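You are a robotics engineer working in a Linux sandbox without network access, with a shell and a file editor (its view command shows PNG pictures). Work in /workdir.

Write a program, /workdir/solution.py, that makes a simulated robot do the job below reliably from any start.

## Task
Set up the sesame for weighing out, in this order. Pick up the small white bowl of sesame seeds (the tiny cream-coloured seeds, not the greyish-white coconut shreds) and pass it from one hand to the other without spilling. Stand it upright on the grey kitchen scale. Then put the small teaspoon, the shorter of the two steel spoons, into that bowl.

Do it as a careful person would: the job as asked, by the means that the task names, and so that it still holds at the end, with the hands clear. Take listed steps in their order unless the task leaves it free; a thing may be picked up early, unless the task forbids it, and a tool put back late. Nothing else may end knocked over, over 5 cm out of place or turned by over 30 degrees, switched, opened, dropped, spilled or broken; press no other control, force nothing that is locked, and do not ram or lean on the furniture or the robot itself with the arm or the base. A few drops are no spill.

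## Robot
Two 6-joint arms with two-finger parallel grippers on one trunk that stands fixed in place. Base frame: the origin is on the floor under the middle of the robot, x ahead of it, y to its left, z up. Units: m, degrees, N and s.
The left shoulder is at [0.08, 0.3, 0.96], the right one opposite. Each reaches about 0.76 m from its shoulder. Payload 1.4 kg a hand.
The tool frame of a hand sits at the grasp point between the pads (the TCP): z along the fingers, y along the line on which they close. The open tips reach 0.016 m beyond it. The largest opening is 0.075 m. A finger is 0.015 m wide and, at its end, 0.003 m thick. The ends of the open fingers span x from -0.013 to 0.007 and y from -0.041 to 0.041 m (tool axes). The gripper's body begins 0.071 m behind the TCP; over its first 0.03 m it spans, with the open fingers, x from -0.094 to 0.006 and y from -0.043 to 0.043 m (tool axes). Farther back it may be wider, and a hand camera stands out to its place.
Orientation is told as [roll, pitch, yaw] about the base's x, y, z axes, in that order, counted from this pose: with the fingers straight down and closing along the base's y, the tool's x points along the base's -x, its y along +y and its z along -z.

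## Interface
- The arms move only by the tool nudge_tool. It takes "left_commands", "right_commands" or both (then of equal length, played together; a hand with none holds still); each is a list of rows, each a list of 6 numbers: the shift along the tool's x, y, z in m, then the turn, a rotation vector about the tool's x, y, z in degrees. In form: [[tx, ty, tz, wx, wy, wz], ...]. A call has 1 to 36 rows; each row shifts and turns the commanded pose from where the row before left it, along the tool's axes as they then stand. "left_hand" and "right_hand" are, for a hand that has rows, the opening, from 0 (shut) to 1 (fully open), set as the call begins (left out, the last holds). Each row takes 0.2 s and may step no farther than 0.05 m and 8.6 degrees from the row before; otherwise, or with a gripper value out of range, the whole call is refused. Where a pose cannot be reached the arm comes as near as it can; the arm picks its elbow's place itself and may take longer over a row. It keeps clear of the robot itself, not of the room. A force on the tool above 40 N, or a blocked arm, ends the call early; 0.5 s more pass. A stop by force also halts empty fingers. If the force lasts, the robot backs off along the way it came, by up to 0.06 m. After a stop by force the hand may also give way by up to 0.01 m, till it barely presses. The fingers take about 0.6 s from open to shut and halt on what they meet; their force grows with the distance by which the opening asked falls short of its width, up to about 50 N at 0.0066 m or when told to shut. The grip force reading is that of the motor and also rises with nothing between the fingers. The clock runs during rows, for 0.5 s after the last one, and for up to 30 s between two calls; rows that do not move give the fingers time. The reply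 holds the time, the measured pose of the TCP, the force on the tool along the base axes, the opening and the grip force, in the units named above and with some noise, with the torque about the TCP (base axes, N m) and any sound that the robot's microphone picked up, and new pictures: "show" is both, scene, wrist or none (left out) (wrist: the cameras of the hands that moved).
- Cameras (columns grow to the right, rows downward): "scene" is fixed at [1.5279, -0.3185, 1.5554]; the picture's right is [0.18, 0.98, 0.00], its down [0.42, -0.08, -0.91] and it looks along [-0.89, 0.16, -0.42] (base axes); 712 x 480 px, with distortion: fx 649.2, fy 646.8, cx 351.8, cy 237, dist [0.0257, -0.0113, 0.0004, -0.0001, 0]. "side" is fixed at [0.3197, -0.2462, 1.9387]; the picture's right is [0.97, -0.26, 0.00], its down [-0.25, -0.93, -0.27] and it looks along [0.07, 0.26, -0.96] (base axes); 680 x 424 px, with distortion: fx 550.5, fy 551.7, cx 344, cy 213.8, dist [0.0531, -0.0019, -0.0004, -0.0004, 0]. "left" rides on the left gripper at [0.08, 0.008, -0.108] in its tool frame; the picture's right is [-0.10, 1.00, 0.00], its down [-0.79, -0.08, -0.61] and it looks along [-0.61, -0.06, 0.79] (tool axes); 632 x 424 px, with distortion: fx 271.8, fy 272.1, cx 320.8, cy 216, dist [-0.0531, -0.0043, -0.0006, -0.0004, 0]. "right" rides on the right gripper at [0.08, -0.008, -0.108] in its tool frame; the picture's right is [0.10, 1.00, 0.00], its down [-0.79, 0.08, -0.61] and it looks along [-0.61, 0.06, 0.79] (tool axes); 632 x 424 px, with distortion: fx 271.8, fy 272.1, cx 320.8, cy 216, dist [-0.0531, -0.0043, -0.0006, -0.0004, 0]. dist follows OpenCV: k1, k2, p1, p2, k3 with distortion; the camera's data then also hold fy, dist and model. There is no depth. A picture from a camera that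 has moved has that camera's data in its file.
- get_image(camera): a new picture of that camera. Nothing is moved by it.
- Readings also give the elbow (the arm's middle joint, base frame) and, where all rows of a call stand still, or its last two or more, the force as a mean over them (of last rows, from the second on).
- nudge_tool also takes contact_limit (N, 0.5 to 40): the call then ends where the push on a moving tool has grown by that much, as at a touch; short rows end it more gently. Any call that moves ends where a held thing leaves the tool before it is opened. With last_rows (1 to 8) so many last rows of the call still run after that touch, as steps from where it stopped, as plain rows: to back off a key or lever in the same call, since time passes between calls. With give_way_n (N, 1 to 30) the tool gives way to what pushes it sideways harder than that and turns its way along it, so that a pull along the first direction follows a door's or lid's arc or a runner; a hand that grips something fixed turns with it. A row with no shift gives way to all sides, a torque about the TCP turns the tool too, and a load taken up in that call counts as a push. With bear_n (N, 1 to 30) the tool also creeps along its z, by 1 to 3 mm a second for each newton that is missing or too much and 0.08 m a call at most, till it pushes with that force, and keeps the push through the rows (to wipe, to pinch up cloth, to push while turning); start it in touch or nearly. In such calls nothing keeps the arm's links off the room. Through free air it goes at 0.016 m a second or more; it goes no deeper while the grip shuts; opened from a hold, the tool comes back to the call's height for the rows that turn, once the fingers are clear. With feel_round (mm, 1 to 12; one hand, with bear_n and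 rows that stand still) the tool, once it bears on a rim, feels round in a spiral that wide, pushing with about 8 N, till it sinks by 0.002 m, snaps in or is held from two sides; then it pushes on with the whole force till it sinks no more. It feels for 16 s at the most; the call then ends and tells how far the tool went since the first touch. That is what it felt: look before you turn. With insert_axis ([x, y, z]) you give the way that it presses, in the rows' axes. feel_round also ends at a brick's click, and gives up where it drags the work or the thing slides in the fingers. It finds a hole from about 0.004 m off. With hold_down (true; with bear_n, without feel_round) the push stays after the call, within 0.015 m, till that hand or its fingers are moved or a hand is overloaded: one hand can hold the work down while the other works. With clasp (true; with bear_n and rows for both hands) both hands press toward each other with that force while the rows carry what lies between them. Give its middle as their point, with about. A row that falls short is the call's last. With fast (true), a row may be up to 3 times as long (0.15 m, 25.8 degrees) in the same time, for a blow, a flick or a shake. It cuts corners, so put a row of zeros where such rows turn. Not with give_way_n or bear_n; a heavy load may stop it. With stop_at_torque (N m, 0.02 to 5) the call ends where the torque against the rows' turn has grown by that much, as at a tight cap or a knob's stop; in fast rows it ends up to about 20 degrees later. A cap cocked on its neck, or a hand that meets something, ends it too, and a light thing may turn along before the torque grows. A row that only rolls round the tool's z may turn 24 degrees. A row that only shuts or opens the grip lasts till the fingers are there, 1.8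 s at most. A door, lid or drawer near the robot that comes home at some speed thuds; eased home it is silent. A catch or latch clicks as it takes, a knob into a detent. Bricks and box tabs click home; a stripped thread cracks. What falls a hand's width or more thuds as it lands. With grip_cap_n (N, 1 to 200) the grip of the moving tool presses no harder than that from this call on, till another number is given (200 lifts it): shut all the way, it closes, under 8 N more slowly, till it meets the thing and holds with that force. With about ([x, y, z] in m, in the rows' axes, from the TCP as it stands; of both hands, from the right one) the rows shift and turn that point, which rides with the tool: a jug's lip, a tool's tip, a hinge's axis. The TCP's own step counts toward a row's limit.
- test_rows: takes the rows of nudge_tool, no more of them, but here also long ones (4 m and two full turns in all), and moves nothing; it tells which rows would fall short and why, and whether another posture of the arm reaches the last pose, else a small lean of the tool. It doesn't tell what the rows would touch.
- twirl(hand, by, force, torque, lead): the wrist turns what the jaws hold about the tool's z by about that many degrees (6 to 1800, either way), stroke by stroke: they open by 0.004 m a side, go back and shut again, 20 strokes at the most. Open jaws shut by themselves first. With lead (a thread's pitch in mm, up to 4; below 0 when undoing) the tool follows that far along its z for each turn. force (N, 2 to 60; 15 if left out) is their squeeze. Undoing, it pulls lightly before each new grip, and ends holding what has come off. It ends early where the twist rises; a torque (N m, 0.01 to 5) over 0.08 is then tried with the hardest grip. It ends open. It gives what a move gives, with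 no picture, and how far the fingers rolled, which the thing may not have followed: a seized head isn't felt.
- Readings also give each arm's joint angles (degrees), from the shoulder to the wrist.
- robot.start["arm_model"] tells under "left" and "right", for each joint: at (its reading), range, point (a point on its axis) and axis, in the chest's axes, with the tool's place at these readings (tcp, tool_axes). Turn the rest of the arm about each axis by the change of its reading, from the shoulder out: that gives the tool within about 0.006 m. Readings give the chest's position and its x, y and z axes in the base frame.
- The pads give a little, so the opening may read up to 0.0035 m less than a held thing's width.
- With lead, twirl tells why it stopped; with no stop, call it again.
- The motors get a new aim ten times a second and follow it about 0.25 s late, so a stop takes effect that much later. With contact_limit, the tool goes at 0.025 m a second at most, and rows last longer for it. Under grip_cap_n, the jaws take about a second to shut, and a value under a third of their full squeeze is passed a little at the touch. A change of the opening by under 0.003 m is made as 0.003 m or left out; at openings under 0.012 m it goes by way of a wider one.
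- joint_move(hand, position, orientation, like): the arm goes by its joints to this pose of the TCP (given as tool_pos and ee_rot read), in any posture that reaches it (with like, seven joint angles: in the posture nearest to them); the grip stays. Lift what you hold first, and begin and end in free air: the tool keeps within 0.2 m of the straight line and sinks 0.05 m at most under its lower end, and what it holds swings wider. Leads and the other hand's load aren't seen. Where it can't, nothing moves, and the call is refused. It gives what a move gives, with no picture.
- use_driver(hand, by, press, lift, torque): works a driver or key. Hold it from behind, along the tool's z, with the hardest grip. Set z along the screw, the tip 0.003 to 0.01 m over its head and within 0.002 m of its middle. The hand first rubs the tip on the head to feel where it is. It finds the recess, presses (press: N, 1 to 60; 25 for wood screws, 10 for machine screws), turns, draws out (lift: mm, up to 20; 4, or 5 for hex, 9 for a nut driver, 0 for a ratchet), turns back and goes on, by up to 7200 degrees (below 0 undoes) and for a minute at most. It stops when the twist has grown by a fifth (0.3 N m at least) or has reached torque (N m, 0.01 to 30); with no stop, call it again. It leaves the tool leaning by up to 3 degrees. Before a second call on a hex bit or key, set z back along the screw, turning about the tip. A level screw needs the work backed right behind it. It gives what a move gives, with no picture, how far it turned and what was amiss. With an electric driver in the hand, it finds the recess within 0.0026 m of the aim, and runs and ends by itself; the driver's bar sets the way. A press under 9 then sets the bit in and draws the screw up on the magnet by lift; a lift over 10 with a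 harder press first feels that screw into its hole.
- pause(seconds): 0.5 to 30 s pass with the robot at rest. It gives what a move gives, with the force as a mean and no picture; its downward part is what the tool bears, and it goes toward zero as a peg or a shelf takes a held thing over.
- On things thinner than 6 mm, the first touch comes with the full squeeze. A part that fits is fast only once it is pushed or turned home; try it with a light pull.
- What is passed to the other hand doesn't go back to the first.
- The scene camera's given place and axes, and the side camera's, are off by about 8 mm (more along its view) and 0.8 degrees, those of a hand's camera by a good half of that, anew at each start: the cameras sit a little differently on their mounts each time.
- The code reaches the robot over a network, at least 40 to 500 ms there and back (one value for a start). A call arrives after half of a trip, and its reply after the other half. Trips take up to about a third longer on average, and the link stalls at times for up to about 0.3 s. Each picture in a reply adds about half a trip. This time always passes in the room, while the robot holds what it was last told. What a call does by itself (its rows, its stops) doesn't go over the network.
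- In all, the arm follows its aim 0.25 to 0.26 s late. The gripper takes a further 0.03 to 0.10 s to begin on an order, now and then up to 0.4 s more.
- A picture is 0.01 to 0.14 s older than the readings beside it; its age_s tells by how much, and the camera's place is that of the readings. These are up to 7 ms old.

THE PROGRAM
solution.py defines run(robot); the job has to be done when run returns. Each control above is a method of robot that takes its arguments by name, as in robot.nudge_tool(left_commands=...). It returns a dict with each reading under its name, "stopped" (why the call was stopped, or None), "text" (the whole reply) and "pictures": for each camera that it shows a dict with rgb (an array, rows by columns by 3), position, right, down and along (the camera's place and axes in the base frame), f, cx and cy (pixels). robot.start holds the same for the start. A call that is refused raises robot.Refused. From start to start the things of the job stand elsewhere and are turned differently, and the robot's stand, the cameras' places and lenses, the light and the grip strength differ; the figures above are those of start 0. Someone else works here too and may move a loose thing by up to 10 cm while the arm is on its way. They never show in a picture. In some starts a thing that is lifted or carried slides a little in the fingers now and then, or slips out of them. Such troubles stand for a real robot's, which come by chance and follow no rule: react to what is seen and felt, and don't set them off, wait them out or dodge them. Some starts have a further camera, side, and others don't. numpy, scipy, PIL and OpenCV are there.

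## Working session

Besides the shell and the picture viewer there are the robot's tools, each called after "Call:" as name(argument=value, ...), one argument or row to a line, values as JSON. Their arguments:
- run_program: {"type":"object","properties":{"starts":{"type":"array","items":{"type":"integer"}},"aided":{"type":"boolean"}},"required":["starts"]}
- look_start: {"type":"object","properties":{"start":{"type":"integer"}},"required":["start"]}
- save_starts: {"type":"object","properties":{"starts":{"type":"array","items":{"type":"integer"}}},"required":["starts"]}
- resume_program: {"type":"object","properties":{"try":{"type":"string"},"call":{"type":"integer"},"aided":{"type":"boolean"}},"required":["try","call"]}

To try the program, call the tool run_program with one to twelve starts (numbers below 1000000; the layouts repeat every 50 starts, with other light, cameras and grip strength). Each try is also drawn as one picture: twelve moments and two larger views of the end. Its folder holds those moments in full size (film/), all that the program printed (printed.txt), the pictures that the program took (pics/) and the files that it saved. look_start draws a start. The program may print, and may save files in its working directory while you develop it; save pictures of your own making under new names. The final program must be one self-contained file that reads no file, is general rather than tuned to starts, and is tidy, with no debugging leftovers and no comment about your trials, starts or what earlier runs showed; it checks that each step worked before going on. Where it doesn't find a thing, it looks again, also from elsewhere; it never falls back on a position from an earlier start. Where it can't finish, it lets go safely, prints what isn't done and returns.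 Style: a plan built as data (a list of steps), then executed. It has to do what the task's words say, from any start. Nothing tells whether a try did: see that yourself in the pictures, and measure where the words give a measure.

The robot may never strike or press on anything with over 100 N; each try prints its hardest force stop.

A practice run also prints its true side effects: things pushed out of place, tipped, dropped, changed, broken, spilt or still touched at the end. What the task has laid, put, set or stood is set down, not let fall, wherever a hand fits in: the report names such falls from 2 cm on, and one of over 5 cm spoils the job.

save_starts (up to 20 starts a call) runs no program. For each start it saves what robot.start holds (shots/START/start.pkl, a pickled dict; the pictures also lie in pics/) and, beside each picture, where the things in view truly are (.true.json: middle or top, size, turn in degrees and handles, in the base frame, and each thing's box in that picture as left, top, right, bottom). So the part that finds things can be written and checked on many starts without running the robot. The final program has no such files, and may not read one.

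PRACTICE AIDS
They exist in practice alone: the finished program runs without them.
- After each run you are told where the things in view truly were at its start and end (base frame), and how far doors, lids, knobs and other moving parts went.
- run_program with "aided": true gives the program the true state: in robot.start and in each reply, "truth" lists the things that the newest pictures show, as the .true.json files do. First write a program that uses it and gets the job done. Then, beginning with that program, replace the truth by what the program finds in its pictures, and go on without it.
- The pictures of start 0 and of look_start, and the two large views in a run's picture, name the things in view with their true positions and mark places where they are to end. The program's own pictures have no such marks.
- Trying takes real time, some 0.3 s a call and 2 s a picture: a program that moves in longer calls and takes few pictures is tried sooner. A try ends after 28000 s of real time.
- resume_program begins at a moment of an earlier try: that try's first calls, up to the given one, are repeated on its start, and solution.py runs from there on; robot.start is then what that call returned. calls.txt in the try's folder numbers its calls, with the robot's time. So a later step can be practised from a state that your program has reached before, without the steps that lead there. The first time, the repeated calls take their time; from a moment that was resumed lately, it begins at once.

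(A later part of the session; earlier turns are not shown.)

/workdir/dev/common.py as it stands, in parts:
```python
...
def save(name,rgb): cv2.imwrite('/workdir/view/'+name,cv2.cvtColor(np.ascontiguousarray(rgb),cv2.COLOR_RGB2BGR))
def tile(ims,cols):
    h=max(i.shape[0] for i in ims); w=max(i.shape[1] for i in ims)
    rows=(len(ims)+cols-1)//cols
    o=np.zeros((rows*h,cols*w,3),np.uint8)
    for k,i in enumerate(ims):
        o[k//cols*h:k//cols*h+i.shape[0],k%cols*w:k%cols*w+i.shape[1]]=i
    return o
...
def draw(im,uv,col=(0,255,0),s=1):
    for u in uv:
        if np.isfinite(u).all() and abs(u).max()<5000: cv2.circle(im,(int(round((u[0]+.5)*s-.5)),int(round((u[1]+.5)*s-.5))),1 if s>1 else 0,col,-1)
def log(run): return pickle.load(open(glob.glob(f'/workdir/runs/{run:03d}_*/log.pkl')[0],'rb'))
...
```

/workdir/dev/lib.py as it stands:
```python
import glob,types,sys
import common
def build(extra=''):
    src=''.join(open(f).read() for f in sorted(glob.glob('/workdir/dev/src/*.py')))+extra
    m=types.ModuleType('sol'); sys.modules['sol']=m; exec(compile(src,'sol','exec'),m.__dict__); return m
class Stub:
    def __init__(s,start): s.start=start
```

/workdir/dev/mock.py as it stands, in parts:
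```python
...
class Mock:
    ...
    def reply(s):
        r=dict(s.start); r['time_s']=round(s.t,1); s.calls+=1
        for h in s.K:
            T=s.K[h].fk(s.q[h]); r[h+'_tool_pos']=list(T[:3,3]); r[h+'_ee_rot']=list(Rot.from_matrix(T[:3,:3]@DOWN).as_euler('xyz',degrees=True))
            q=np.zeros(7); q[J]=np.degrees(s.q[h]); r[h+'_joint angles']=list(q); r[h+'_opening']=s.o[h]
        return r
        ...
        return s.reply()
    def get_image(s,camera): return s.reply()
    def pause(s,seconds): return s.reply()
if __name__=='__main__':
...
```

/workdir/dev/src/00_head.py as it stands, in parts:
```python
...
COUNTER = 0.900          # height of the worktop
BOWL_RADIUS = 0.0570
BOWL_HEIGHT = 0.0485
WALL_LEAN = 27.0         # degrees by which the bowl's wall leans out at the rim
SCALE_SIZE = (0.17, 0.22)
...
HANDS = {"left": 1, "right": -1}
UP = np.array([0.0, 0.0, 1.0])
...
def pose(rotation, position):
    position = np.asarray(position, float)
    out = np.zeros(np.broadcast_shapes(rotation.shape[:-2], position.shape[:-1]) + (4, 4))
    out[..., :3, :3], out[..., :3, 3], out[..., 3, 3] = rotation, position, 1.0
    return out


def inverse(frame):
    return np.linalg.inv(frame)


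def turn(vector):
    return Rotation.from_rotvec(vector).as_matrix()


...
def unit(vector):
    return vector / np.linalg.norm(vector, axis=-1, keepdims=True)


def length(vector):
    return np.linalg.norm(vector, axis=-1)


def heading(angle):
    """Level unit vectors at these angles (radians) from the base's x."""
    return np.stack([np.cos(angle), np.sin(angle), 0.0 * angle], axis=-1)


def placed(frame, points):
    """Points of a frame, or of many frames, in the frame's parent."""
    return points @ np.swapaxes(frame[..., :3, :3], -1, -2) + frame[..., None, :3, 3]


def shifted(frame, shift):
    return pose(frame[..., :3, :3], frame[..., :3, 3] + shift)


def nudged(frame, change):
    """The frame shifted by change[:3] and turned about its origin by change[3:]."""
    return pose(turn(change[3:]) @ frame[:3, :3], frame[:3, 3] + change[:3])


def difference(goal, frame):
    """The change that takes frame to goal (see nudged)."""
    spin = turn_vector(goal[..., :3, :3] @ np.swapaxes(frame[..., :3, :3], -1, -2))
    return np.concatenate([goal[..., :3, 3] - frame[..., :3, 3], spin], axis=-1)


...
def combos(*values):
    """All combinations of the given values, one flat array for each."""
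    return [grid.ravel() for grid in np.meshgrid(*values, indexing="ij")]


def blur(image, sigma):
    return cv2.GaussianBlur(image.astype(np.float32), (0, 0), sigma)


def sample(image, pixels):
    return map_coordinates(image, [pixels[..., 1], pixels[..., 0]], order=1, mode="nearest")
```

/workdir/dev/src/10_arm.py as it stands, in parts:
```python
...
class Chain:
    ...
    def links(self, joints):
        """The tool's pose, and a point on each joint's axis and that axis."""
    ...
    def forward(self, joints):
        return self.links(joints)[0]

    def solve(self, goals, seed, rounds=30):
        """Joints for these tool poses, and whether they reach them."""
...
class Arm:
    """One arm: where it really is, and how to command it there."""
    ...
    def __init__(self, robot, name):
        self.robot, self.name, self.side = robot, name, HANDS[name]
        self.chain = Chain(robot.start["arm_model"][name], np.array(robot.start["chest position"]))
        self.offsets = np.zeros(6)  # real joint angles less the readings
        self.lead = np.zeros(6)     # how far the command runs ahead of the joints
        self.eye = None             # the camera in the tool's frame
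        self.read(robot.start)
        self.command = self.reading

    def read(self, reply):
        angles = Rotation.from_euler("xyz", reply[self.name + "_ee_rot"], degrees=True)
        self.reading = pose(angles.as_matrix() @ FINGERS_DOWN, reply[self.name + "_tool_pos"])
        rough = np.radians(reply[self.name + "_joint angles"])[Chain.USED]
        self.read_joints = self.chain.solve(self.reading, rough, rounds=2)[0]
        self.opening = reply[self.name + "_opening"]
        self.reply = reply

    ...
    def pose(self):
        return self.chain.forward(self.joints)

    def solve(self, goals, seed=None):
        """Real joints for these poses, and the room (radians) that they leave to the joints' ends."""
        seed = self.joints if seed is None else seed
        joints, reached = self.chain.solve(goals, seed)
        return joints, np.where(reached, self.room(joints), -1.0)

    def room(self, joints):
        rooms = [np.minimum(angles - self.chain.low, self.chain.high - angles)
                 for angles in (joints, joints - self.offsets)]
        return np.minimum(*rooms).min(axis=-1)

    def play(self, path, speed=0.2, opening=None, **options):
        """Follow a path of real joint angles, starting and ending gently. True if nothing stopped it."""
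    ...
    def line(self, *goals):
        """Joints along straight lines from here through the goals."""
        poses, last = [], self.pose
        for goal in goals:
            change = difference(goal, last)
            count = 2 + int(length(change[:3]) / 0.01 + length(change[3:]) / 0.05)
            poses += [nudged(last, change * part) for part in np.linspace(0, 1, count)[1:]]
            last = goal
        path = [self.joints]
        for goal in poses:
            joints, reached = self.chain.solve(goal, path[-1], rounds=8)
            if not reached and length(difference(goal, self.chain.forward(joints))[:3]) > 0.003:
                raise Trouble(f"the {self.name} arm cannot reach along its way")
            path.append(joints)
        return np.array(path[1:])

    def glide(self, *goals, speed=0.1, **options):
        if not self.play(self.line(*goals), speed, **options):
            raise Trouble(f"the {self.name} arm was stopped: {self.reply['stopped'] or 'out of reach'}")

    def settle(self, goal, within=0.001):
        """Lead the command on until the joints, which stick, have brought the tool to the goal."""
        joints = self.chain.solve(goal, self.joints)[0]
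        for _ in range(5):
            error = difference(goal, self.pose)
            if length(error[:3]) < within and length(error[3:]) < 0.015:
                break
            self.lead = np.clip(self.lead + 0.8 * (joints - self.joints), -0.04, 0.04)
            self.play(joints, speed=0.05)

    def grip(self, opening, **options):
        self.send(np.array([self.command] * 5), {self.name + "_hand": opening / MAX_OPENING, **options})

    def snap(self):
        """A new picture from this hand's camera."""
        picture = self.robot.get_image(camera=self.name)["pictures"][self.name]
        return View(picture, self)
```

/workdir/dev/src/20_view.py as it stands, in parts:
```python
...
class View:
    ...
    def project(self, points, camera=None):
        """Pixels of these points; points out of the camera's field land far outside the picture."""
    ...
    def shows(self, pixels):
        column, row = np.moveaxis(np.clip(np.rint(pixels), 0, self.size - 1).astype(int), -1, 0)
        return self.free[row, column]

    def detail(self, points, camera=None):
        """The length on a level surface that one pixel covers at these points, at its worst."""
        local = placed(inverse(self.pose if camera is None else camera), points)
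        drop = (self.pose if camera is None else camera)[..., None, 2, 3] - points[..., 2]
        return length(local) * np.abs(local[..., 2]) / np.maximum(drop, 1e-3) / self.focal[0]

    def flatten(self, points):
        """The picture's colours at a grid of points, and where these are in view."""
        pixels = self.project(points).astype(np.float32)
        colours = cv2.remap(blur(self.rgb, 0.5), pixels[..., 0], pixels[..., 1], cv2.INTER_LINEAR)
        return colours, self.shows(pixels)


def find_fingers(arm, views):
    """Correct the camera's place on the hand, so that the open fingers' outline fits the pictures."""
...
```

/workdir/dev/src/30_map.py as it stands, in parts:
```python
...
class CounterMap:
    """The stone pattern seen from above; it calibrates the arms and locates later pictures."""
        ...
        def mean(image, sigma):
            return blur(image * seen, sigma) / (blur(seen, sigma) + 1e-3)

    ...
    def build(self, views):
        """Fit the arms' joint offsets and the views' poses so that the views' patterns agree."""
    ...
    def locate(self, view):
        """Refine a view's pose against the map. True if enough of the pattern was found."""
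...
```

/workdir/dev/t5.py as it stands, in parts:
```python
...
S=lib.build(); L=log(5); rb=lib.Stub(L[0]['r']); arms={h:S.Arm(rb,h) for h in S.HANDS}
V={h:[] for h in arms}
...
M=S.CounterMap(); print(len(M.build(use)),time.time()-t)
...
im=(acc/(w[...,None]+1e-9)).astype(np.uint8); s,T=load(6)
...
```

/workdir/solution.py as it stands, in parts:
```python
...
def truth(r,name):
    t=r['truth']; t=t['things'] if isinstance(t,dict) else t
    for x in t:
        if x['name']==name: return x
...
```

View /workdir/view/a.png

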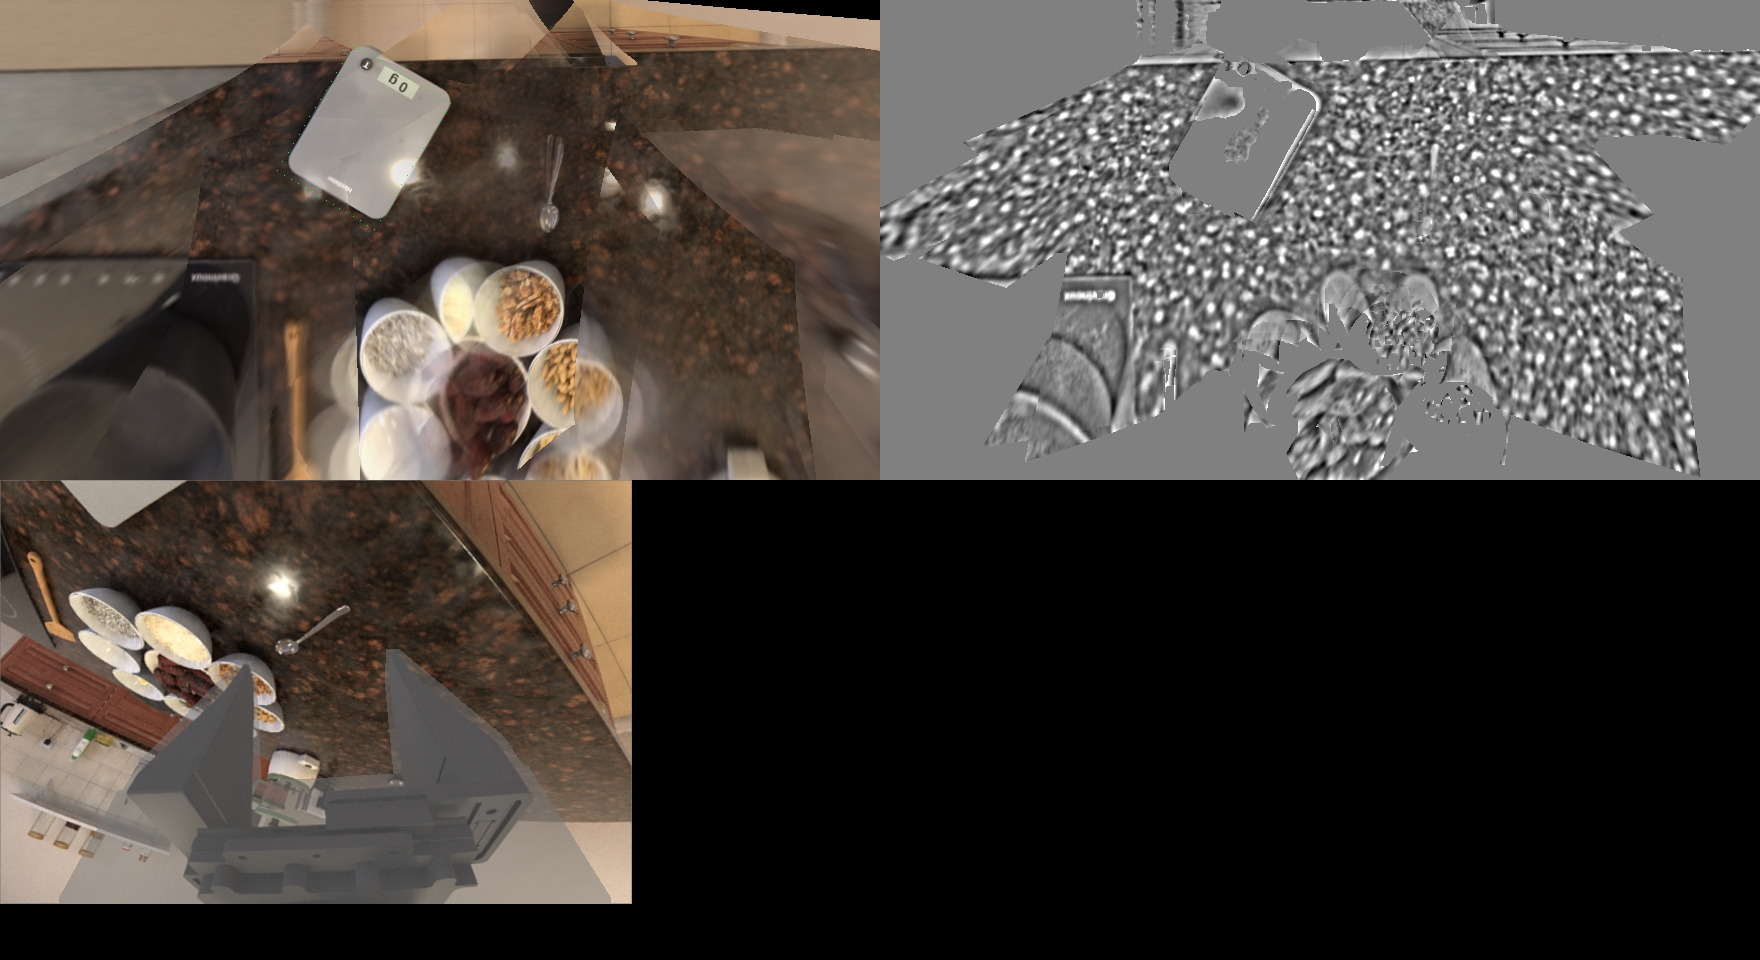

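```bash
cd /workdir/dev
cat > src/40_find.py <<'EOF'
# ---------------------------------------------------------------- finding the bowl

def rim_points(rim, count=90, radius=BOWL_RADIUS):
    return placed(rim, radius * heading(np.linspace(0, 2 * np.pi, count, endpoint=False)))


def edge_field(image, sigma):
    """The image's gradient along rows and columns, levelled so that every clear edge counts alike."""
    smooth = blur(np.log(image + 25.0), sigma)
    field = np.stack([cv2.Sobel(smooth, -1, 0, 1), cv2.Sobel(smooth, -1, 1, 0)]) / 8
    return field / (np.hypot(*field) + 0.015)


def find_bowls(views, height):
    """Middles of the white rims that lie level at this height, the clearest first."""
    grid = CounterMap.grid(height)
    cells = np.indices((91, 91)) - 45.0
    distance = np.hypot(*cells) + 1e-6
    ring = np.exp(-0.5 * (distance - BOWL_RADIUS / CounterMap.CELL) ** 2)
    ring /= ring.sum()
    total, worth = np.zeros((2,) + CounterMap.SHAPE)
    for view in views:
        colours, seen = view.flatten(grid)
        weight = seen / np.maximum(view.detail(grid) / 0.002, 1) ** 3
        grey = colours.mean(axis=2)
        bright = np.clip(blur(grey, 1.5) / 120, 0, 1)
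        for part, direction in zip(edge_field(grey, 0.8), cells / distance):
            total -= cv2.filter2D(part * bright * weight, -1, direction * ring)
        worth += cv2.filter2D(weight, -1, ring)
    score = total / (worth + 0.15)
    bowls = []
    for _ in range(10):
        cell = np.unravel_index(score.argmax(), score.shape)
        if score[cell] < 0.25:
            break
        bowls.append(grid[cell])
        score[length(grid - grid[cell]) < 1.8 * BOWL_RADIUS] = 0
    return bowls


def creaminess(views, middle):
    """The share of a bowl's filling that is as bright and as cream-coloured as sesame."""
    x, y = combos(*[np.linspace(-0.032, 0.032, 25)] * 2)
    disc = np.column_stack([x, y, 0 * x])[np.hypot(x, y) < 0.032] + middle
    shares, weights = [0.0], [1e-3]
    for view in views:
        sight = unit(middle - view.pose[:3, 3])
        pixels = view.project(disc + 0.008 * (sight - UP) * [1, 1, 0])
        wall = view.project(rim_points(pose(np.eye(3), middle), radius=BOWL_RADIUS - 0.003))
        if view.shows(pixels).mean() < 0.7 or view.shows(wall).mean() < 0.5 or sight[2] > -0.4:
            continue
        filling, china = (np.stack([sample(view.rgb[..., c].astype(float), at[view.shows(at)]) for c in range(3)], -1)
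                          for at in (pixels, wall))
        white = np.median(china[china.sum(axis=1) >= np.median(china.sum(axis=1))], axis=0)
        red, green, blue = (filling / white).T
        shares.append(np.mean((green > 0.8) & (blue < 0.95 * green) & (blue > 0.6 * red) & (red < 1.2 * green)))
        weights.append((0.002 / view.detail(middle[None])[0]) ** 2)
    return np.average(shares, weights=weights)


def fit_rim(views, rim, spread, reach=0.006):
    """Fit the rim's pose to its outer edge in the views. Also gives the share of it that was matched."""
    spread = np.array(spread, float)
    state = np.zeros(5)

    def moved(state):
        return nudged(rim, np.append(state * spread, 0.0))

    def errors(state, finds):
        points = rim_points(moved(state))
        return np.concatenate([0.3 * state] + [((view.project(points[which]) - pixels) * normals).sum(axis=1)
                                               for view, which, pixels, normals in finds])

    shades = [blur(np.log(view.rgb.mean(axis=2) + 25.0), 0.7) for view in views]
    for window in (reach, reach / 2, 0.002):
        finds = []
        for view, shade in zip(views, shades):
            pixels = view.project(rim_points(moved(state)))
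            along = unit(np.roll(pixels, -1, axis=0) - np.roll(pixels, 1, axis=0) + 1e-9)
            normals = along[:, ::-1] * [1, -1]
            normals *= np.sign(((pixels - pixels.mean(axis=0)) * normals).sum())
            span = max(2.0, window * view.focal[0] / length(rim[:3, 3] - view.pose[:3, 3]))
            steps = np.arange(-span, span, 0.25)
            scan = pixels[:, None] + steps[:, None] * normals[:, None]
            drop = sample(shade, scan - 0.7 * normals[:, None]) - sample(shade, scan + 0.7 * normals[:, None])
            best = (np.sqrt(np.maximum(drop, 0)) * (1 - 0.5 * (steps / span) ** 2)).argmax(axis=1)
            which = np.flatnonzero(view.shows(scan).all(axis=1) & (drop[np.arange(len(best)), best] > 0.04))
            finds.append((view, which, scan[which, best[which]], normals[which]))
        fit = least_squares(errors, state, args=(finds,), loss="cauchy", f_scale=0.7, max_nfev=30)
        state = fit.x
    return moved(state), np.sum(np.abs(fit.fun[5:]) < 1.0) / (90 * len(views))


EOF
cat > src/50_plan.py <<'EOF'
# ---------------------------------------------------------------- choosing poses

def hand_balls(opening):
    """Balls (x, y, z, radius) in the tool's frame that cover the hand; the first two are the fingertips."""
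    half = opening / 2
    fingers = [(-0.002, half + 0.001, 0.007, 0.009), (-0.008, half + 0.004, -0.020, 0.016),
               (-0.012, half + 0.008, -0.053, 0.022), (-0.045, half + 0.008, -0.060, 0.020),
               (-0.080, half + 0.008, -0.063, 0.015), (-0.014, 0.026, -0.086, 0.022), (-0.070, 0.026, -0.086, 0.025)]
    body = [(-0.044, 0, -0.11, 0.04), (-0.044, 0, -0.16, 0.042), (-0.044, 0, -0.21, 0.045),
            (0.04, 0, -0.113, 0.014), (0.085, 0, -0.113, 0.022)]
    return np.array([(x, sign * y, z, radius) for x, y, z, radius in fingers for sign in (-1, 1)] + body)


def arm_balls(arm, joints, opening):
    """Middles and radii of balls that cover the hand, wrist and forearm."""
    tool, points, _ = arm.chain.links(joints)
    hand = hand_balls(opening)
    elbow, wrist = points[..., 2:3, :], points[..., 3:4, :]
    forearm = elbow + (wrist - elbow) * np.linspace(0, 1, 5)[:, None]
    middles = np.concatenate([placed(tool, hand[:, :3]), forearm, points[..., 4:5, :]], axis=-2)
    return middles, np.concatenate([hand[:, 3], [0.05] * 6])


def rim_grasps(azimuth, lean, flip, depth=0.006):
    """Tool poses, in the frame of the rim, that pinch the wall, the fingers leaning along the rim."""
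    out, slope = heading(azimuth), np.radians(WALL_LEAN)
    down = -np.sin(slope) * out - np.cos(slope) * UP
    y = np.asarray(flip)[..., None] * (np.cos(slope) * out - np.sin(slope) * UP)
    z = np.cos(lean)[..., None] * down - np.sin(lean)[..., None] * np.cross(y, down)
    return pose(np.stack([np.cross(y, z), y, z], axis=-1), (BOWL_RADIUS - 0.002) * out + depth * down)


def postures(count=30000):
    """A fixed spread of postures with the hand out over the counter."""
    low, high = np.radians([-25, -10, 40, 0, 45, -105]), np.radians([70, 70, 125, 81, 135, 105])
    return np.random.default_rng(0).uniform(low, high, (count, 6))


EOF
sed -i 's/^WALL_LEAN = 27.0 /WALL_LEAN = 30.0 /' src/00_head.py
cat > dbg.py <<'EOF'
import faulthandler,sys,pickle,time
faulthandler.dump_traceback_later(900,exit=True,file=sys.__stderr__)
np.set_printoptions(precision=4,suppress=True,linewidth=200)
LOG=[]
class Spy:
    def __init__(s,robot): s.robot=robot; s.start=robot.start; s.Refused=robot.Refused; s.truth={}; s.note(s.start,'start',{})
    def note(s,r,name,a):
        LOG.append(dict(tag=name,r=r,args=a))
        for t in r.get('truth',[]) or []: s.truth[t['name']]=t
        if r.get('stopped'): print('STOPPED',r['stopped'])
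        return r
    def nudge_tool(s,**a): return s.note(s.robot.nudge_tool(**a),'nudge',a)
    def get_image(s,**a): return s.note(s.robot.get_image(**a),'image',a)
    def pause(s,**a): return s.note(s.robot.pause(**a),'pause',a)
def dump(): pickle.dump(LOG,open('log.pkl','wb'))
def tell(tag,arm,goal=None):
    r=arm.reply;h=arm.name; d=difference(goal,arm.pose) if goal is not None else np.zeros(6)
    print(f'[{len(LOG)}] {tag} {h} t={r["time_s"]} p={arm.pose[:3,3]} err={np.round(d[:3]*1e3,1)} {np.round(np.degrees(d[3:]),1)} q={np.round(np.degrees(arm.joints))} F={r[h+"_contact_force"]} o={arm.opening} g={r[h+"_gripper_force"]}')
EOF
cat > mk2.sh <<'EOF'
#!/bin/bash
cd /workdir/dev; cat src/*.py "$@" > ../solution.py; if grep -nE '^\s*while ' ../solution.py; then echo "WHILE LOOP!"; fi
EOF
chmod +x mk2.sh
cat > t6.py <<'EOF'
exec(open('t5.py').read().split("for h in arms:\n    a=arms")[0])
pickle.dump(dict(off={h:arms[h].offsets for h in arms}),open('/tmp/x.pkl','wb'))
t=time.time(); B=S.find_bowls(use,.9485); print(time.time()-t)
for b in B: print(b*1e3,round(S.creaminess(use,b),2))
b=max(B,key=lambda b:S.creaminess(use,b))
ims=[]
for v in V['left']+V['right']:
    v.pose=v.arm.chain.forward(v.read_joints+v.arm.offsets)@v.arm.eye; M.locate(v)
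    if v.shows(v.project(S.rim_points(S.pose(np.eye(3),b)))).mean()<.8: continue
    rim,share=S.fit_rim([v],S.pose(np.eye(3),b),[.01,.01,1e-5,1e-5,1e-5]); r5,s5=S.fit_rim([v],rim,[.01,.01,.01,.1,.1])
    print(rim[:3,3]*1e3,round(share,2),r5[:3,3]*1e3,np.degrees(r5[:2,2]),round(s5,2),v.detail(b[None])*1e3)
    c=v.project(b[None])[0].astype(int); im=cv2.resize(np.pad(v.rgb,((70,70),(70,70),(0,0))),None,fx=3,fy=3,interpolation=cv2.INTER_CUBIC); draw(im,v.project(S.rim_points(rim,45))+70,s=3); ims.append(im[c[1]*3:c[1]*3+420,c[0]*3:c[0]*3+420])
save('a.png',tile(ims[:8],4))
# survey coverage
SUR=np.radians([[0,5,68,76,88,0],[25,5,72,74,100,45],[42,15,62,72,95,20],[30,32,50,72,85,-75],[18,30,55,72,80,75]])
G=M.grid()[::40,::40]; cnt=0
for h in arms:
    for q in SUR:
        T=arms[h].chain.forward(q); C=T@arms[h].eye; v=V[h][0]
        cnt=cnt+(v.shows(v.project(G,C))&(v.detail(G,C)<.0027))
        if h=='left': print(T[:3,3],C[:3,3])
print(G[:,0,0],G[0,:,1]); print(cnt)
EOF
timeout 500 python3 t6.py
```

```text
[-1.4  1.3 -0.2]
[-1.3  1.3  0.6]
0.5523495674133301
10 13.387382984161377
1.188523769378662
[677.5  27.  948.5] 0.95
[737.5 -73.5 948.5] 0.16
[680.5 144.  948.5] 0.07
[859.  -75.  948.5] 0.35
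[892.  201.  948.5] 0.0
[775.  211.5 948.5] 0.0
[256.  468.  948.5] 0.0
[676.43  27.49 948.5 ] 0.86 [666.76  29.23 954.22] [-0.8  -0.31] 0.92 [3.34]
[676.28  26.98 948.5 ] 0.72 [668.01  30.31 955.03] [-0.49 -0.28] 0.94 [2.04]
[676.27  27.82 948.5 ] 0.92 [667.56  35.6  954.9 ] [-0.93 -0.34] 0.92 [4.43]
[676.58  28.7  948.5 ] 0.78 [669.96  33.06 952.16] [-1.12  0.51] 0.83 [4.75]
[676.2   27.47 948.5 ] 0.88 [669.72  32.85 953.12] [-0.95  0.05] 0.84 [3.71]
[676.6   28.46 948.5 ] 0.81 [674.89  37.18 955.42] [-0.14  0.2 ] 0.92 [2.36]
[675.89  27.77 948.5 ] 0.77 [670.09  31.8  952.94] [-0.84 -0.14] 0.87 [3.09]
[675.35  27.79 948.5 ] 0.71 [665.79  29.88 953.45] [-1.29 -0.29] 0.93 [4.42]
[675.92  27.54 948.5 ] 0.89 [668.    20.69 954.3 ] [-1.66 -0.59] 1.0 [4.56]
[676.44  27.2  948.5 ] 0.99 [673.52  18.08 954.58] [-0.54 -0.49] 0.98 [2.85]
[676.24  27.61 948.51] 0.6 [671.43  21.01 955.29] [-1.01 -0.42] 1.0 [2.3]
[675.62  27.64 948.5 ] 0.79 [666.49  26.13 955.4 ] [-1.41 -0.53] 0.97 [3.34]
[675.5   27.73 948.5 ] 0.69 [668.17  21.62 954.79] [-1.33 -0.64] 1.0 [3.28]
[675.98  27.89 948.51] 0.78 [669.2   21.05 952.81] [-1.08 -0.59] 0.98 [4.13]
[676.27  27.73 948.5 ] 0.94 [670.11  17.87 952.86] [-1.33 -0.57] 0.94 [6.28]
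[675.63  27.63 948.5 ] 0.88 [664.92  21.28 956.49] [-1.23 -0.6 ] 0.96 [3.73]
[675.8   27.44 948.5 ] 0.94 [664.63  22.5  955.85] [-1.12 -0.56] 0.97 [3.82]
[675.48  27.9  948.5 ] 0.67 [668.4   23.01 953.95] [-1.04 -0.67] 0.93 [3.4]
[0.41 0.29 1.12] [0.28 0.31 1.18]
[0.38 0.15 1.11] [0.26 0.13 1.17]
[0.36 0.03 1.1 ] [0.25 0.09 1.15]
[0.5  0.08 1.05] [0.49 0.18 1.14]
[0.49 0.09 1.05] [0.4  0.06 1.15]
[0.25 0.31 0.37 0.43 0.49 0.55 0.61 0.67 0.73 0.79 0.85 0.91] [-0.66 -0.6  -0.54 -0.48 -0.42 -0.36 -0.3  -0.24 -0.18 -0.12 -0.06  0.    0.06  0.12  0.18  0.24  0.3   0.36  0.42  0.48  0.54  0.6 ]
[[ 0  0  0  0  0  1  1  1  0  0  1  2  2  0  0  1  1  0  0  0  0  0]
 [ 0  0  0  0  0  1  1  1  1  2  1  2  1  2  1  1  1  1  0  0  0  0]
 [ 0  0  0  0  1  2  3  3  2  3  2  4  2  3  2  3  3  1  1  0  0  0]
 [ 0  0  1  1  2  2  2  3  5  7  7  6  7  7  5  3  2  2  2  2  0  0]
 [ 0  1  1  2  2  2  2  3  4  9  9 10  9  9  4  3  2  2  2  2  1  1]
 [ 1  1  1  1  1  2  3  4  5  7 10 10 10  7  5  4  2  2  1  1  1  1]
 [ 0  1  1  1  1  1  3  3  4  7  7  6  7  7  4  3  2  1  1  1  1  1]
 [ 0  0  0  0  0  0  1  1  2  3  4  4  4  3  2  1  1  0  0  0  0  0]
 [ 0  0  0  0  0  0  0  1  2  3  2  4  2  2  2  1  0  0  0  0  0  0]
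 [ 0  0  0  0  0  0  0  0  0  0  1  2  1  0  0  0  0  0  0  0  0  0]
 [ 0  0  0  0  0  0  0  0  0  0  1  2  1  0  0  0  0  0  0  0  0  0]
 [ 0  0  0  0  0  0  0  0  0  0  0  0  0  0  0  0  0  0  0  0  0  0]]
```

View /workdir/view/a.png

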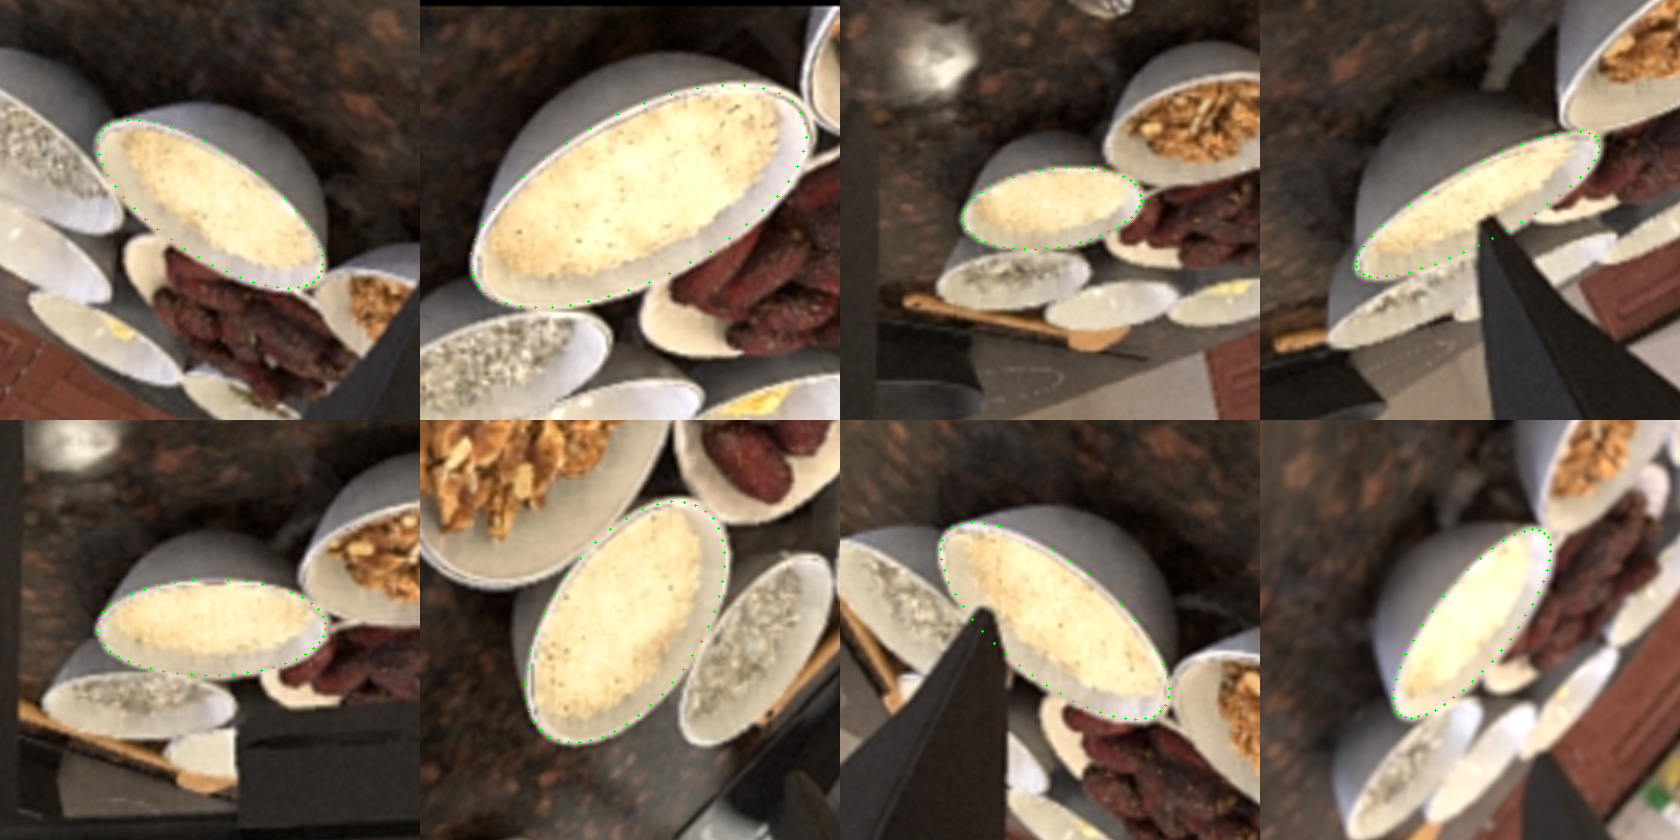

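```bash
cd /workdir/dev; python3 - <<'EOF'
def sub(f,a,b,n=1):
    s=open(f).read(); assert a in s,(f,a); open(f,'w').write(s.replace(a,b) if n==0 else s.replace(a,b,n))
sub('src/00_head.py',"return pose(turn(change[3:]) @ frame[:3, :3], frame[:3, 3] + change[:3])","return pose(turn(change[3:]) @ frame[..., :3, :3], frame[..., :3, 3] + change[:3])")
sub('src/10_arm.py',"        self.eye = None ","        self.drift = np.zeros(6)    # what the last located picture added to the pose\n        self.eye = None ")
sub('src/10_arm.py',"return self.chain.forward(self.joints)","return nudged(self.chain.forward(self.joints), self.drift)")
sub('src/10_arm.py',"joints, reached = self.chain.solve(goals, seed)","joints, reached = self.chain.solve(nudged(goals, -self.drift), seed)")
sub('src/10_arm.py',"        for goal in poses:\n","        for goal in nudged(np.array(poses), -self.drift):\n")
sub('src/10_arm.py',"joints = self.chain.solve(goal, self.joints)[0]","joints = self.solve(goal)[0]")
sub('src/40_find.py',"blur(np.log(view.rgb.mean(axis=2) + 25.0), 0.7)","blur(view.rgb.mean(axis=2) / 150, 0.7)")
EOF
cat > sub.py <<'EOF'
def sub(f,a,b,n=1):
    f='/workdir/dev/'+f; s=open(f).read(); assert a in s,(f,a); open(f,'w').write(s.replace(a,b) if n==0 else s.replace(a,b,n))
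EOF
cat > e2.py <<'EOF'
PARK=np.radians([-15,0,75,76,90,0])
SURVEY=np.radians([[0,5,68,76,88,0],[25,5,72,74,100,45],[42,15,62,72,95,20],[30,32,50,72,85,-75],[18,30,55,72,80,75]])
def look(M,arm,tag):
    v=arm.snap(); ok=M.locate(v)
    if ok: arm.drift=difference(v.pose@inverse(arm.eye),arm.chain.forward(arm.joints))
    print(f'[{len(LOG)}] look',tag,arm.name,ok,getattr(v,'matches',0),'drift',np.round(arm.drift[:3]*1e3,1),np.round(np.degrees(arm.drift[3:]),1))
    return v
def survey(robot):
    arms={h:Arm(robot,h) for h in HANDS}; views=[]
    for a in arms.values():
        a.glide(shifted(a.pose,UP*max(0,1.015-a.pose[2,3])),speed=.2); a.play(PARK)
    for a in arms.values():
        mine=[]
        for q in SURVEY: a.play(q); mine.append(a.snap())
        a.play(PARK); find_fingers(a,mine); views+=mine
    M=CounterMap(); print('linked',len(M.build(views)),[np.round(np.degrees(a.offsets),1) for a in arms.values()])
    return arms,M,views
def run(robot):
    robot=Spy(robot)
    try: main(robot)
    finally: dump()
def main(robot):
    arms,M,views=survey(robot); robot.get_image(camera='side')
    B=find_bowls(views,COUNTER+BOWL_HEIGHT); b=max(B,key=lambda b:creaminess(views,b)); print([(x,round(creaminess(views,x),2)) for x in B])
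    a=arms['left']; rim=pose(np.eye(3),b)
    az,lean=combos(np.radians(np.arange(185,225,5.)),np.radians([35,40,45,50.]))
    G=rim_grasps(az,lean,-np.ones(len(az))); q,room=a.solve(rim@G,np.radians([25,60,60,40,90,0]))
    k=(np.minimum(room,.3)-.2*lean).argmax(); print('grasp',np.degrees([az[k],lean[k],room[k]])); G=G[k]
    out=np.cos(np.radians(WALL_LEAN))*UP+np.sin(np.radians(WALL_LEAN))*heading(az[k])
    a.play(a.solve(shifted(rim@G,.12*out),q[k])[0],opening=.03); tell('high',a)
    for i in range(2):
        v=look(M,a,'high'); rim,sh=fit_rim([v],rim,[.01,.01,1e-5,1e-5,1e-5]); r5,s5=fit_rim([v],rim,[.01,.01,.01,.1,.1]); print('rim',rim[:3,3],sh,r5[:3,3],s5); robot.pause(seconds=1)
    a.glide(shifted(rim@G,.04*out)); a.settle(shifted(rim@G,.04*out)); tell('pre',a,shifted(rim@G,.04*out))
    v=look(M,a,'pre'); r2,sh=fit_rim([v],rim,[.01,.01,1e-5,1e-5,1e-5]); print('rim',r2[:3,3],sh)
    a.glide(rim@G,speed=.04); tell('at',a,rim@G); a.settle(rim@G); tell('at',a,rim@G)
    look(M,a,'at'); robot.get_image(camera='side'); robot.get_image(camera='scene')
    a.grip(0); tell('shut',a,rim@G); look(M,a,'shut'); print(robot.truth.get('sesame bowl'))
    up=shifted(rim@G,.03*UP); a.glide(up,speed=.04); tell('up',a,up); look(M,a,'up'); robot.get_image(camera='scene'); print(robot.truth.get('sesame bowl'))
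    robot.pause(seconds=4); robot.get_image(camera='side'); print(robot.truth.get('sesame bowl'))
    mid=shifted(up,[-.13,0,0]); a.glide(mid,speed=.06); tell('mid',a,mid); look(M,a,'mid'); robot.get_image(camera='scene'); print(robot.truth.get('sesame bowl'))
    r=arms['right']
    for qq in SURVEY[[1,4,3]]:
        r.play(qq-np.radians([12,0,0,0,0,0])); look(M,r,'other')
    r.play(PARK)
    a.glide(up,speed=.06)
    for dz in(.015,.008,.004,0,-.004,-.008):
        g=shifted(rim@G,dz*UP); a.glide(g,speed=.03); tell('down %.3f'%dz,a,g)
    robot.get_image(camera='side'); print(robot.truth.get('sesame bowl'))
    a.grip(.025); tell('open',a); a.glide(shifted(rim@G,.06*out),speed=.05); look(M,a,'away'); a.play(PARK)
EOF
./mk2.sh dbg.py e2.py; python3 - <<'EOF'
from sub import sub
sub('mock.py',"    def get_image(s,camera): return s.reply()","""    def get_image(s,camera):
        return s.reply()""")
EOF
cat > /tmp/dry.py <<'EOF'
import sys; sys.path.insert(0,'/workdir/dev')
import os; os.chdir('/tmp')
from mock import *
import lib
S=lib.build(open('/workdir/dev/dbg.py').read()+open('/workdir/dev/'+sys.argv[1]).read())
S.CounterMap.build=lambda s,v:v; S.CounterMap.locate=lambda s,v:True
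S.find_bowls=lambda v,h:[np.array([.687,.014,h])]; S.fit_rim=lambda v,r,s,reach=0:(r,1.)
r=Mock(7); S.run(r); print('calls',r.calls,r.t)
EOF
timeout 200 python3 /tmp/dry.py e2.py | grep -E "MOCK|calls|grasp|Err"
```

```text
grasp [185.      40.      22.0501]
calls 70 117.09999999999998sol:55: RuntimeWarning: invalid value encountered in divide
```

Call:
run_program(
  starts=[7],
  aided=true,
)

```text
start 7: the program ran to its end; ended at 193 s after 77 calls; force stops 0; side effects: none; picture: runs/006_start7/film.png
truly, at the start (base frame, m): sesame bowl middle [0.687, 0.014, 0.925], turned -90.0 degrees; kitchen scale middle [0.516, -0.109, 0.909], turned 179.0 degrees; teaspoon middle [0.461, 0.132, 0.907], turned 33.0 degrees; kitchen scale tare button middle [0.462, -0.023, 0.919], slid to -0.0 (shut 0.0, open 0.002); walnut piece middle [0.654, 0.136, 0.93], turned -79.0 degrees; walnut piece middle [0.674, 0.154, 0.929], turned -87.0 degrees; right island unit drawer middle [0.602, -0.55, 0.779], slid to 0.0 (shut 0.0, open 0.475); walnut piece middle [0.682, 0.169, 0.932], turned -64.0 degrees; walnut half middle [0.664, 0.119, 0.93], turned -99.0 degrees; walnut half middle [0.677, 0.133, 0.933], turned -91.0 degrees; hob power key middle [0.684, -0.46, 0.906], slid to -0.0 (shut 0.0, open 0.002); walnut piece middle [0.692, 0.166, 0.925], turned -88.0 degrees; walnut piece middle [0.693, 0.156, 0.927], turned -65.0 degrees; walnut piece middle [0.672, 0.099, 0.927], turned -66.0 degrees; walnut bowl middle [0.694, 0.129, 0.925], turned -90.0 degrees; hob minus key middle [0.684, -0.5, 0.906], slid to -0.0 (shut 0.0, open 0.002)
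truly, at the end (base frame, m): sesame bowl middle [0.685, 0.006, 0.926], turned -95.0 degrees; kitchen scale middle [0.516, -0.109, 0.909], turned 179.0 degrees; teaspoon middle [0.461, 0.132, 0.907], turned 33.0 degrees; hob power key middle [0.684, -0.46, 0.906], slid to -0.0 (shut 0.0, open 0.002); hob minus key middle [0.684, -0.5, 0.906], slid to -0.0 (shut 0.0, open 0.002); hob plus key middle [0.684, -0.54, 0.906], slid to -0.0 (shut 0.0, open 0.002); kitchen scale tare button middle [0.462, -0.023, 0.919], slid to -0.0 (shut 0.0, open 0.002); walnut piece middle [0.654, 0.136, 0.93], turned -79.0 degrees; walnut piece middle [0.682, 0.169, 0.932], turned -64.0 degrees; walnut piece middle [0.674, 0.154, 0.929], turned -87.0 degrees; hob one zone key middle [0.684, -0.6, 0.906], slid to -0.0 (shut 0.0, open 0.002); walnut piece middle [0.692, 0.166, 0.925], turned -88.0 degrees; right island unit drawer middle [0.602, -0.55, 0.779], slid to 0.0 (shut 0.0, open 0.475); walnut half middle [0.677, 0.133, 0.933], turned -91.0 degrees; walnut half middle [0.664, 0.119, 0.93], turned -99.0 degrees; walnut piece middle [0.693, 0.156, 0.927], turned -65.0 degrees
truly, parts that move: kitchen scale tare button slides from 0 (shut) to 2 (open) mm: -0 at the start, -0 to -0 on the way, -0 at the end; right island unit drawer slides from 0 (shut) to 475 (open) mm: 0 at the start, 0 to 0 on the way, 0 at the end; hob power key slides from 0 (shut) to 2 (open) mm: -0 at the start, -0 to -0 on the way, -0 at the end; hob minus key slides from 0 (shut) to 2 (open) mm: -0 at the start, -0 to -0 on the way, -0 at the end; hob plus key slides from 0 (shut) to 2 (open) mm: -0 at the start, -0 to -0 on the way, -0 at the end; hob one zone key slides from 0 (shut) to 2 (open) mm: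 -0 at the start, -0 to -0 on the way, -0 at the end
26], 'size': [0.115, 0.114, 0.049], 'yaw': -91.0, 'tilt': 5, 'foot_top_z': [0.896, 0.957]}
[51] up left t=117.4 p=[0.6247 0.0048 0.951 ] err=[ 9.3 -6.1 22.3] [-1.7 -4.4 -0.8] q=[ 26.  61.  29.  49.  69. -61.] F=[-6.2, 3.6, -4.1] o=0.0039 g=55.9
[52] look up left True 123 drift [-0.9  2.8 -3. ] [0.3 0.3 0.1]
{'name': 'sesame bowl', 'centre': [0.677, 0.018, 0.936], 'size': [0.115, 0.114, 0.049], 'yaw': -91.0, 'tilt': 2, 'foot_top_z': [0.908, 0.964]}
{'name': 'sesame bowl', 'centre': [0.677, 0.018, 0.936], 'size': [0.115, 0.114, 0.049], 'yaw': -91.0, 'tilt': 2, 'foot_top_z': [0.908, 0.964]}
[56] mid left t=131.4 p=[0.5051 0.009  0.9539] err=[ -1.2 -10.3  19.4] [-2.3 -2.8 -2. ] q=[ 33.  26.  88.  22.  76. -55.] F=[4.6, -0.6, -0.2] o=0.0039 g=55.6
[57] look mid left True 210 drift [ 0.8  4.5 -2.4] [0.4 0.2 0.2]
{'name': 'sesame bowl', 'centre': [0.559, 0.023, 0.942], 'size': [0.115, 0.114, 0.049], 'yaw': -90.0, 'tilt': 4, 'foot_top_z': [0.911, 0.972]}
[60] look other right True 1099 drift [0.3 0.3 0.4] [ 0.3 -0.2 -0. ]
[62] look other right True 495 drift [0.4 0.6 0.6] [0.1 0.1 0.1]
[65] look other right True 275 drift [ 0.2 -1.1 -0.8] [ 0.3  0.  -0. ]
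[68] down 0.015 left t=168.0 p=[0.626  0.0003 0.94  ] err=[ 7.9 -1.6 18.3] [-0.9 -3.5 -0.9] q=[ 26.  59.  36.  43.  69. -60.] F=[-4.7, 2.1, -3.0] o=0.0039 g=55.8
[69] down 0.008 left t=170.8 p=[ 0.6277 -0.0005  0.9395] err=[ 6.2 -0.8 11.8] [-0.5 -2.8 -0.9] q=[ 26.  58.  38.  41.  69. -60.] F=[0.3, 0.0, -0.6] o=0.0039 g=55.8
[70] down 0.004 left t=173.1 p=[ 0.6274 -0.0007  0.9392] err=[ 6.5 -0.6  8.1] [-0.5 -2.7 -0.7] q=[ 26.  58.  38.  41.  69. -60.] F=[-3.3, 1.6, -0.8] o=0.0039 g=56.4
[71] down 0.000 left t=175.3 p=[ 0.6291 -0.0023  0.9387] err=[4.8 0.9 4.6] [-0.3 -1.8 -0.3] q=[ 26.  57.  40.  39.  69. -61.] F=[3.8, -1.9, 1.5] o=0.0039 g=55.9
[72] down -0.004 left t=177.2 p=[ 0.6302 -0.0033  0.9384] err=[3.7 1.9 0.9] [-0.  -1.1 -0.3] q=[ 26.  57.  42.  37.  69. -61.] F=[12.0, -5.3, 4.2] o=0.0039 g=56.6
[73] down -0.008 left t=178.8 p=[ 0.6325 -0.0028  0.9378] err=[ 1.4  1.4 -2.5] [ 0.4 -0.4 -0.5] q=[ 26.  56.  43.  35.  69. -61.] F=[10.0, -5.0, 3.4] o=0.0039 g=56.1
{'name': 'sesame bowl', 'centre': [0.684, 0.005, 0.926], 'size': [0.115, 0.114, 0.049], 'yaw': -92.0, 'tilt': 5, 'foot_top_z': [0.896, 0.956]}
[75] open left t=182.5 p=[ 0.6321 -0.0044  0.9377] err=[0. 0. 0.] [0. 0. 0.] q=[ 26.  56.  43.  35.  69. -61.] F=[0.3, 0.5, -0.5] o=0.025 g=0.1
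[77] look away left True 172 drift [ 0.3  3.7 -2.8] [0.2 0.3 0.2]
```

```bash
cd /workdir; ls runs | tail -1
```

```text
006_start7
```

```bash
cd /workdir; head -18 runs/006_start7/printed.txt | cut -c1-230; cd dev; python3 -c "
from common import *
L=log(6); ims=[]
for i,e in enumerate(L):
    if e['tag']=='image' and i>25:
        for c,p in e['r']['pictures'].items(): print(i+1,c,end='; '); 
        ims.append((i+1,c,p['rgb']))
D={i:r for i,c,r in ims}
sel=[r for i,c,r in ims if c=='left']
save('a.png',tile([sel[1],sel[2],sel[3],sel[4],sel[5],sel[6]]+[cv2.resize(r[200:412,300:616],None,fx=2,fy=2,interpolation=cv2.INTER_CUBIC) for i,c,r in ims if c=='scene'],3))
"
```

```text
linked 10 [array([ 0.9,  0. , -0.1, -0.5, -0. ,  1. ]), array([-1.5, -0.3,  0.7,  1.3, -0.9,  3.7])]
[(array([0.685 , 0.003 , 0.9485]), np.float64(0.99)), (array([ 0.742 , -0.099 ,  0.9485]), np.float64(0.34)), (array([ 0.8605, -0.105 ,  0.9485]), np.float64(0.0)), (array([0.6925, 0.117 , 0.9485]), np.float64(0.05)), (array([0.78
grasp [185.      40.      20.0145]
[31] high left t=87.0 p=[ 0.574  -0.0042  1.0512] err=[0. 0. 0.] [0. 0. 0.] q=[ 29.  43.  42.  49.  72. -59.] F=[5.7, -2.6, 3.2] o=0.03 g=0.2
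[32] look high left True 371 drift [ 0.3  3.6 -2.5] [0.2 0.2 0.2]
rim [0.6856 0.0032 0.9485] 0.4888888888888889 [0.6853 0.0038 0.9492] 0.4777777777777778
[34] look high left True 364 drift [ 0.3  3.5 -2.7] [0.3 0.3 0.1]
rim [0.6857 0.0032 0.9485] 0.4777777777777778 [0.6848 0.005  0.9502] 0.4777777777777778
[38] pre left t=98.4 p=[ 0.6144 -0.0034  0.9773] err=[-0.4  0.3  0.7] [0.3 0.1 0.1] q=[ 27.  51.  44.  39.  70. -61.] F=[-10.5, 4.4, -2.2] o=0.03 g=0.1
[39] look pre left True 165 drift [-1.2  1.1 -1.8] [ 0.3  0.2 -0.1]
rim [0.6848 0.0061 0.9501] 0.7222222222222222
[40] at left t=102.3 p=[ 0.6326 -0.0007  0.9396] err=[ 1.4 -0.7  3.7] [-0.2 -0.2  0.1] q=[ 26.  56.  42.  36.  69. -62.] F=[-7.5, 3.3, -1.3] o=0.03 g=0.0
[45] at left t=109.2 p=[ 0.6334 -0.0011  0.9399] err=[ 0.5 -0.2  3.4] [-0.2 -0.4  0.1] q=[ 26.  57.  41.  37.  69. -62.] F=[-5.2, 3.2, -2.2] o=0.03 g=0.1
[46] look at left True 101 drift [-0.7  2.  -2.5] [ 0.6  0.4 -0.1]
[49] shut left t=113.6 p=[0.6323 0.0004 0.9377] err=[ 1.6 -1.8  5.7] [-0.7 -1.1 -0.4] q=[ 26.  57.  41.  38.  69. -61.] F=[-0.1, 0.1, 0.0] o=0.0039 g=55.8
[50] look shut left True 106 drift [-0.5  2.7 -2.6] [ 0.6  0.4 -0. ]
{'name': 'sesame bowl', 'centre': [0.686, 0.014, 0.926], 'size': [0.115, 0.114, 0.049], 'yaw': -91.0, 'tilt': 5, 'foot_top_z': [0.896, 0.957]}
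[51] up left t=117.4 p=[0.6247 0.0048 0.951 ] err=[ 9.3 -6.1 22.3] [-1.7 -4.4 -0.8] q=[ 26.  61.  29.  49.  69. -61.] F=[-6.2, 3.6, -4.1] o=0.0039 g=55.9
28 right; 30 side; 32 left; 34 left; 39 left; 46 left; 47 side; 48 scene; 50 left; 52 left; 53 scene; 55 side; 57 left; 58 scene; 60 right; 62 right; 65 right; 74 side; 77 left; 
```

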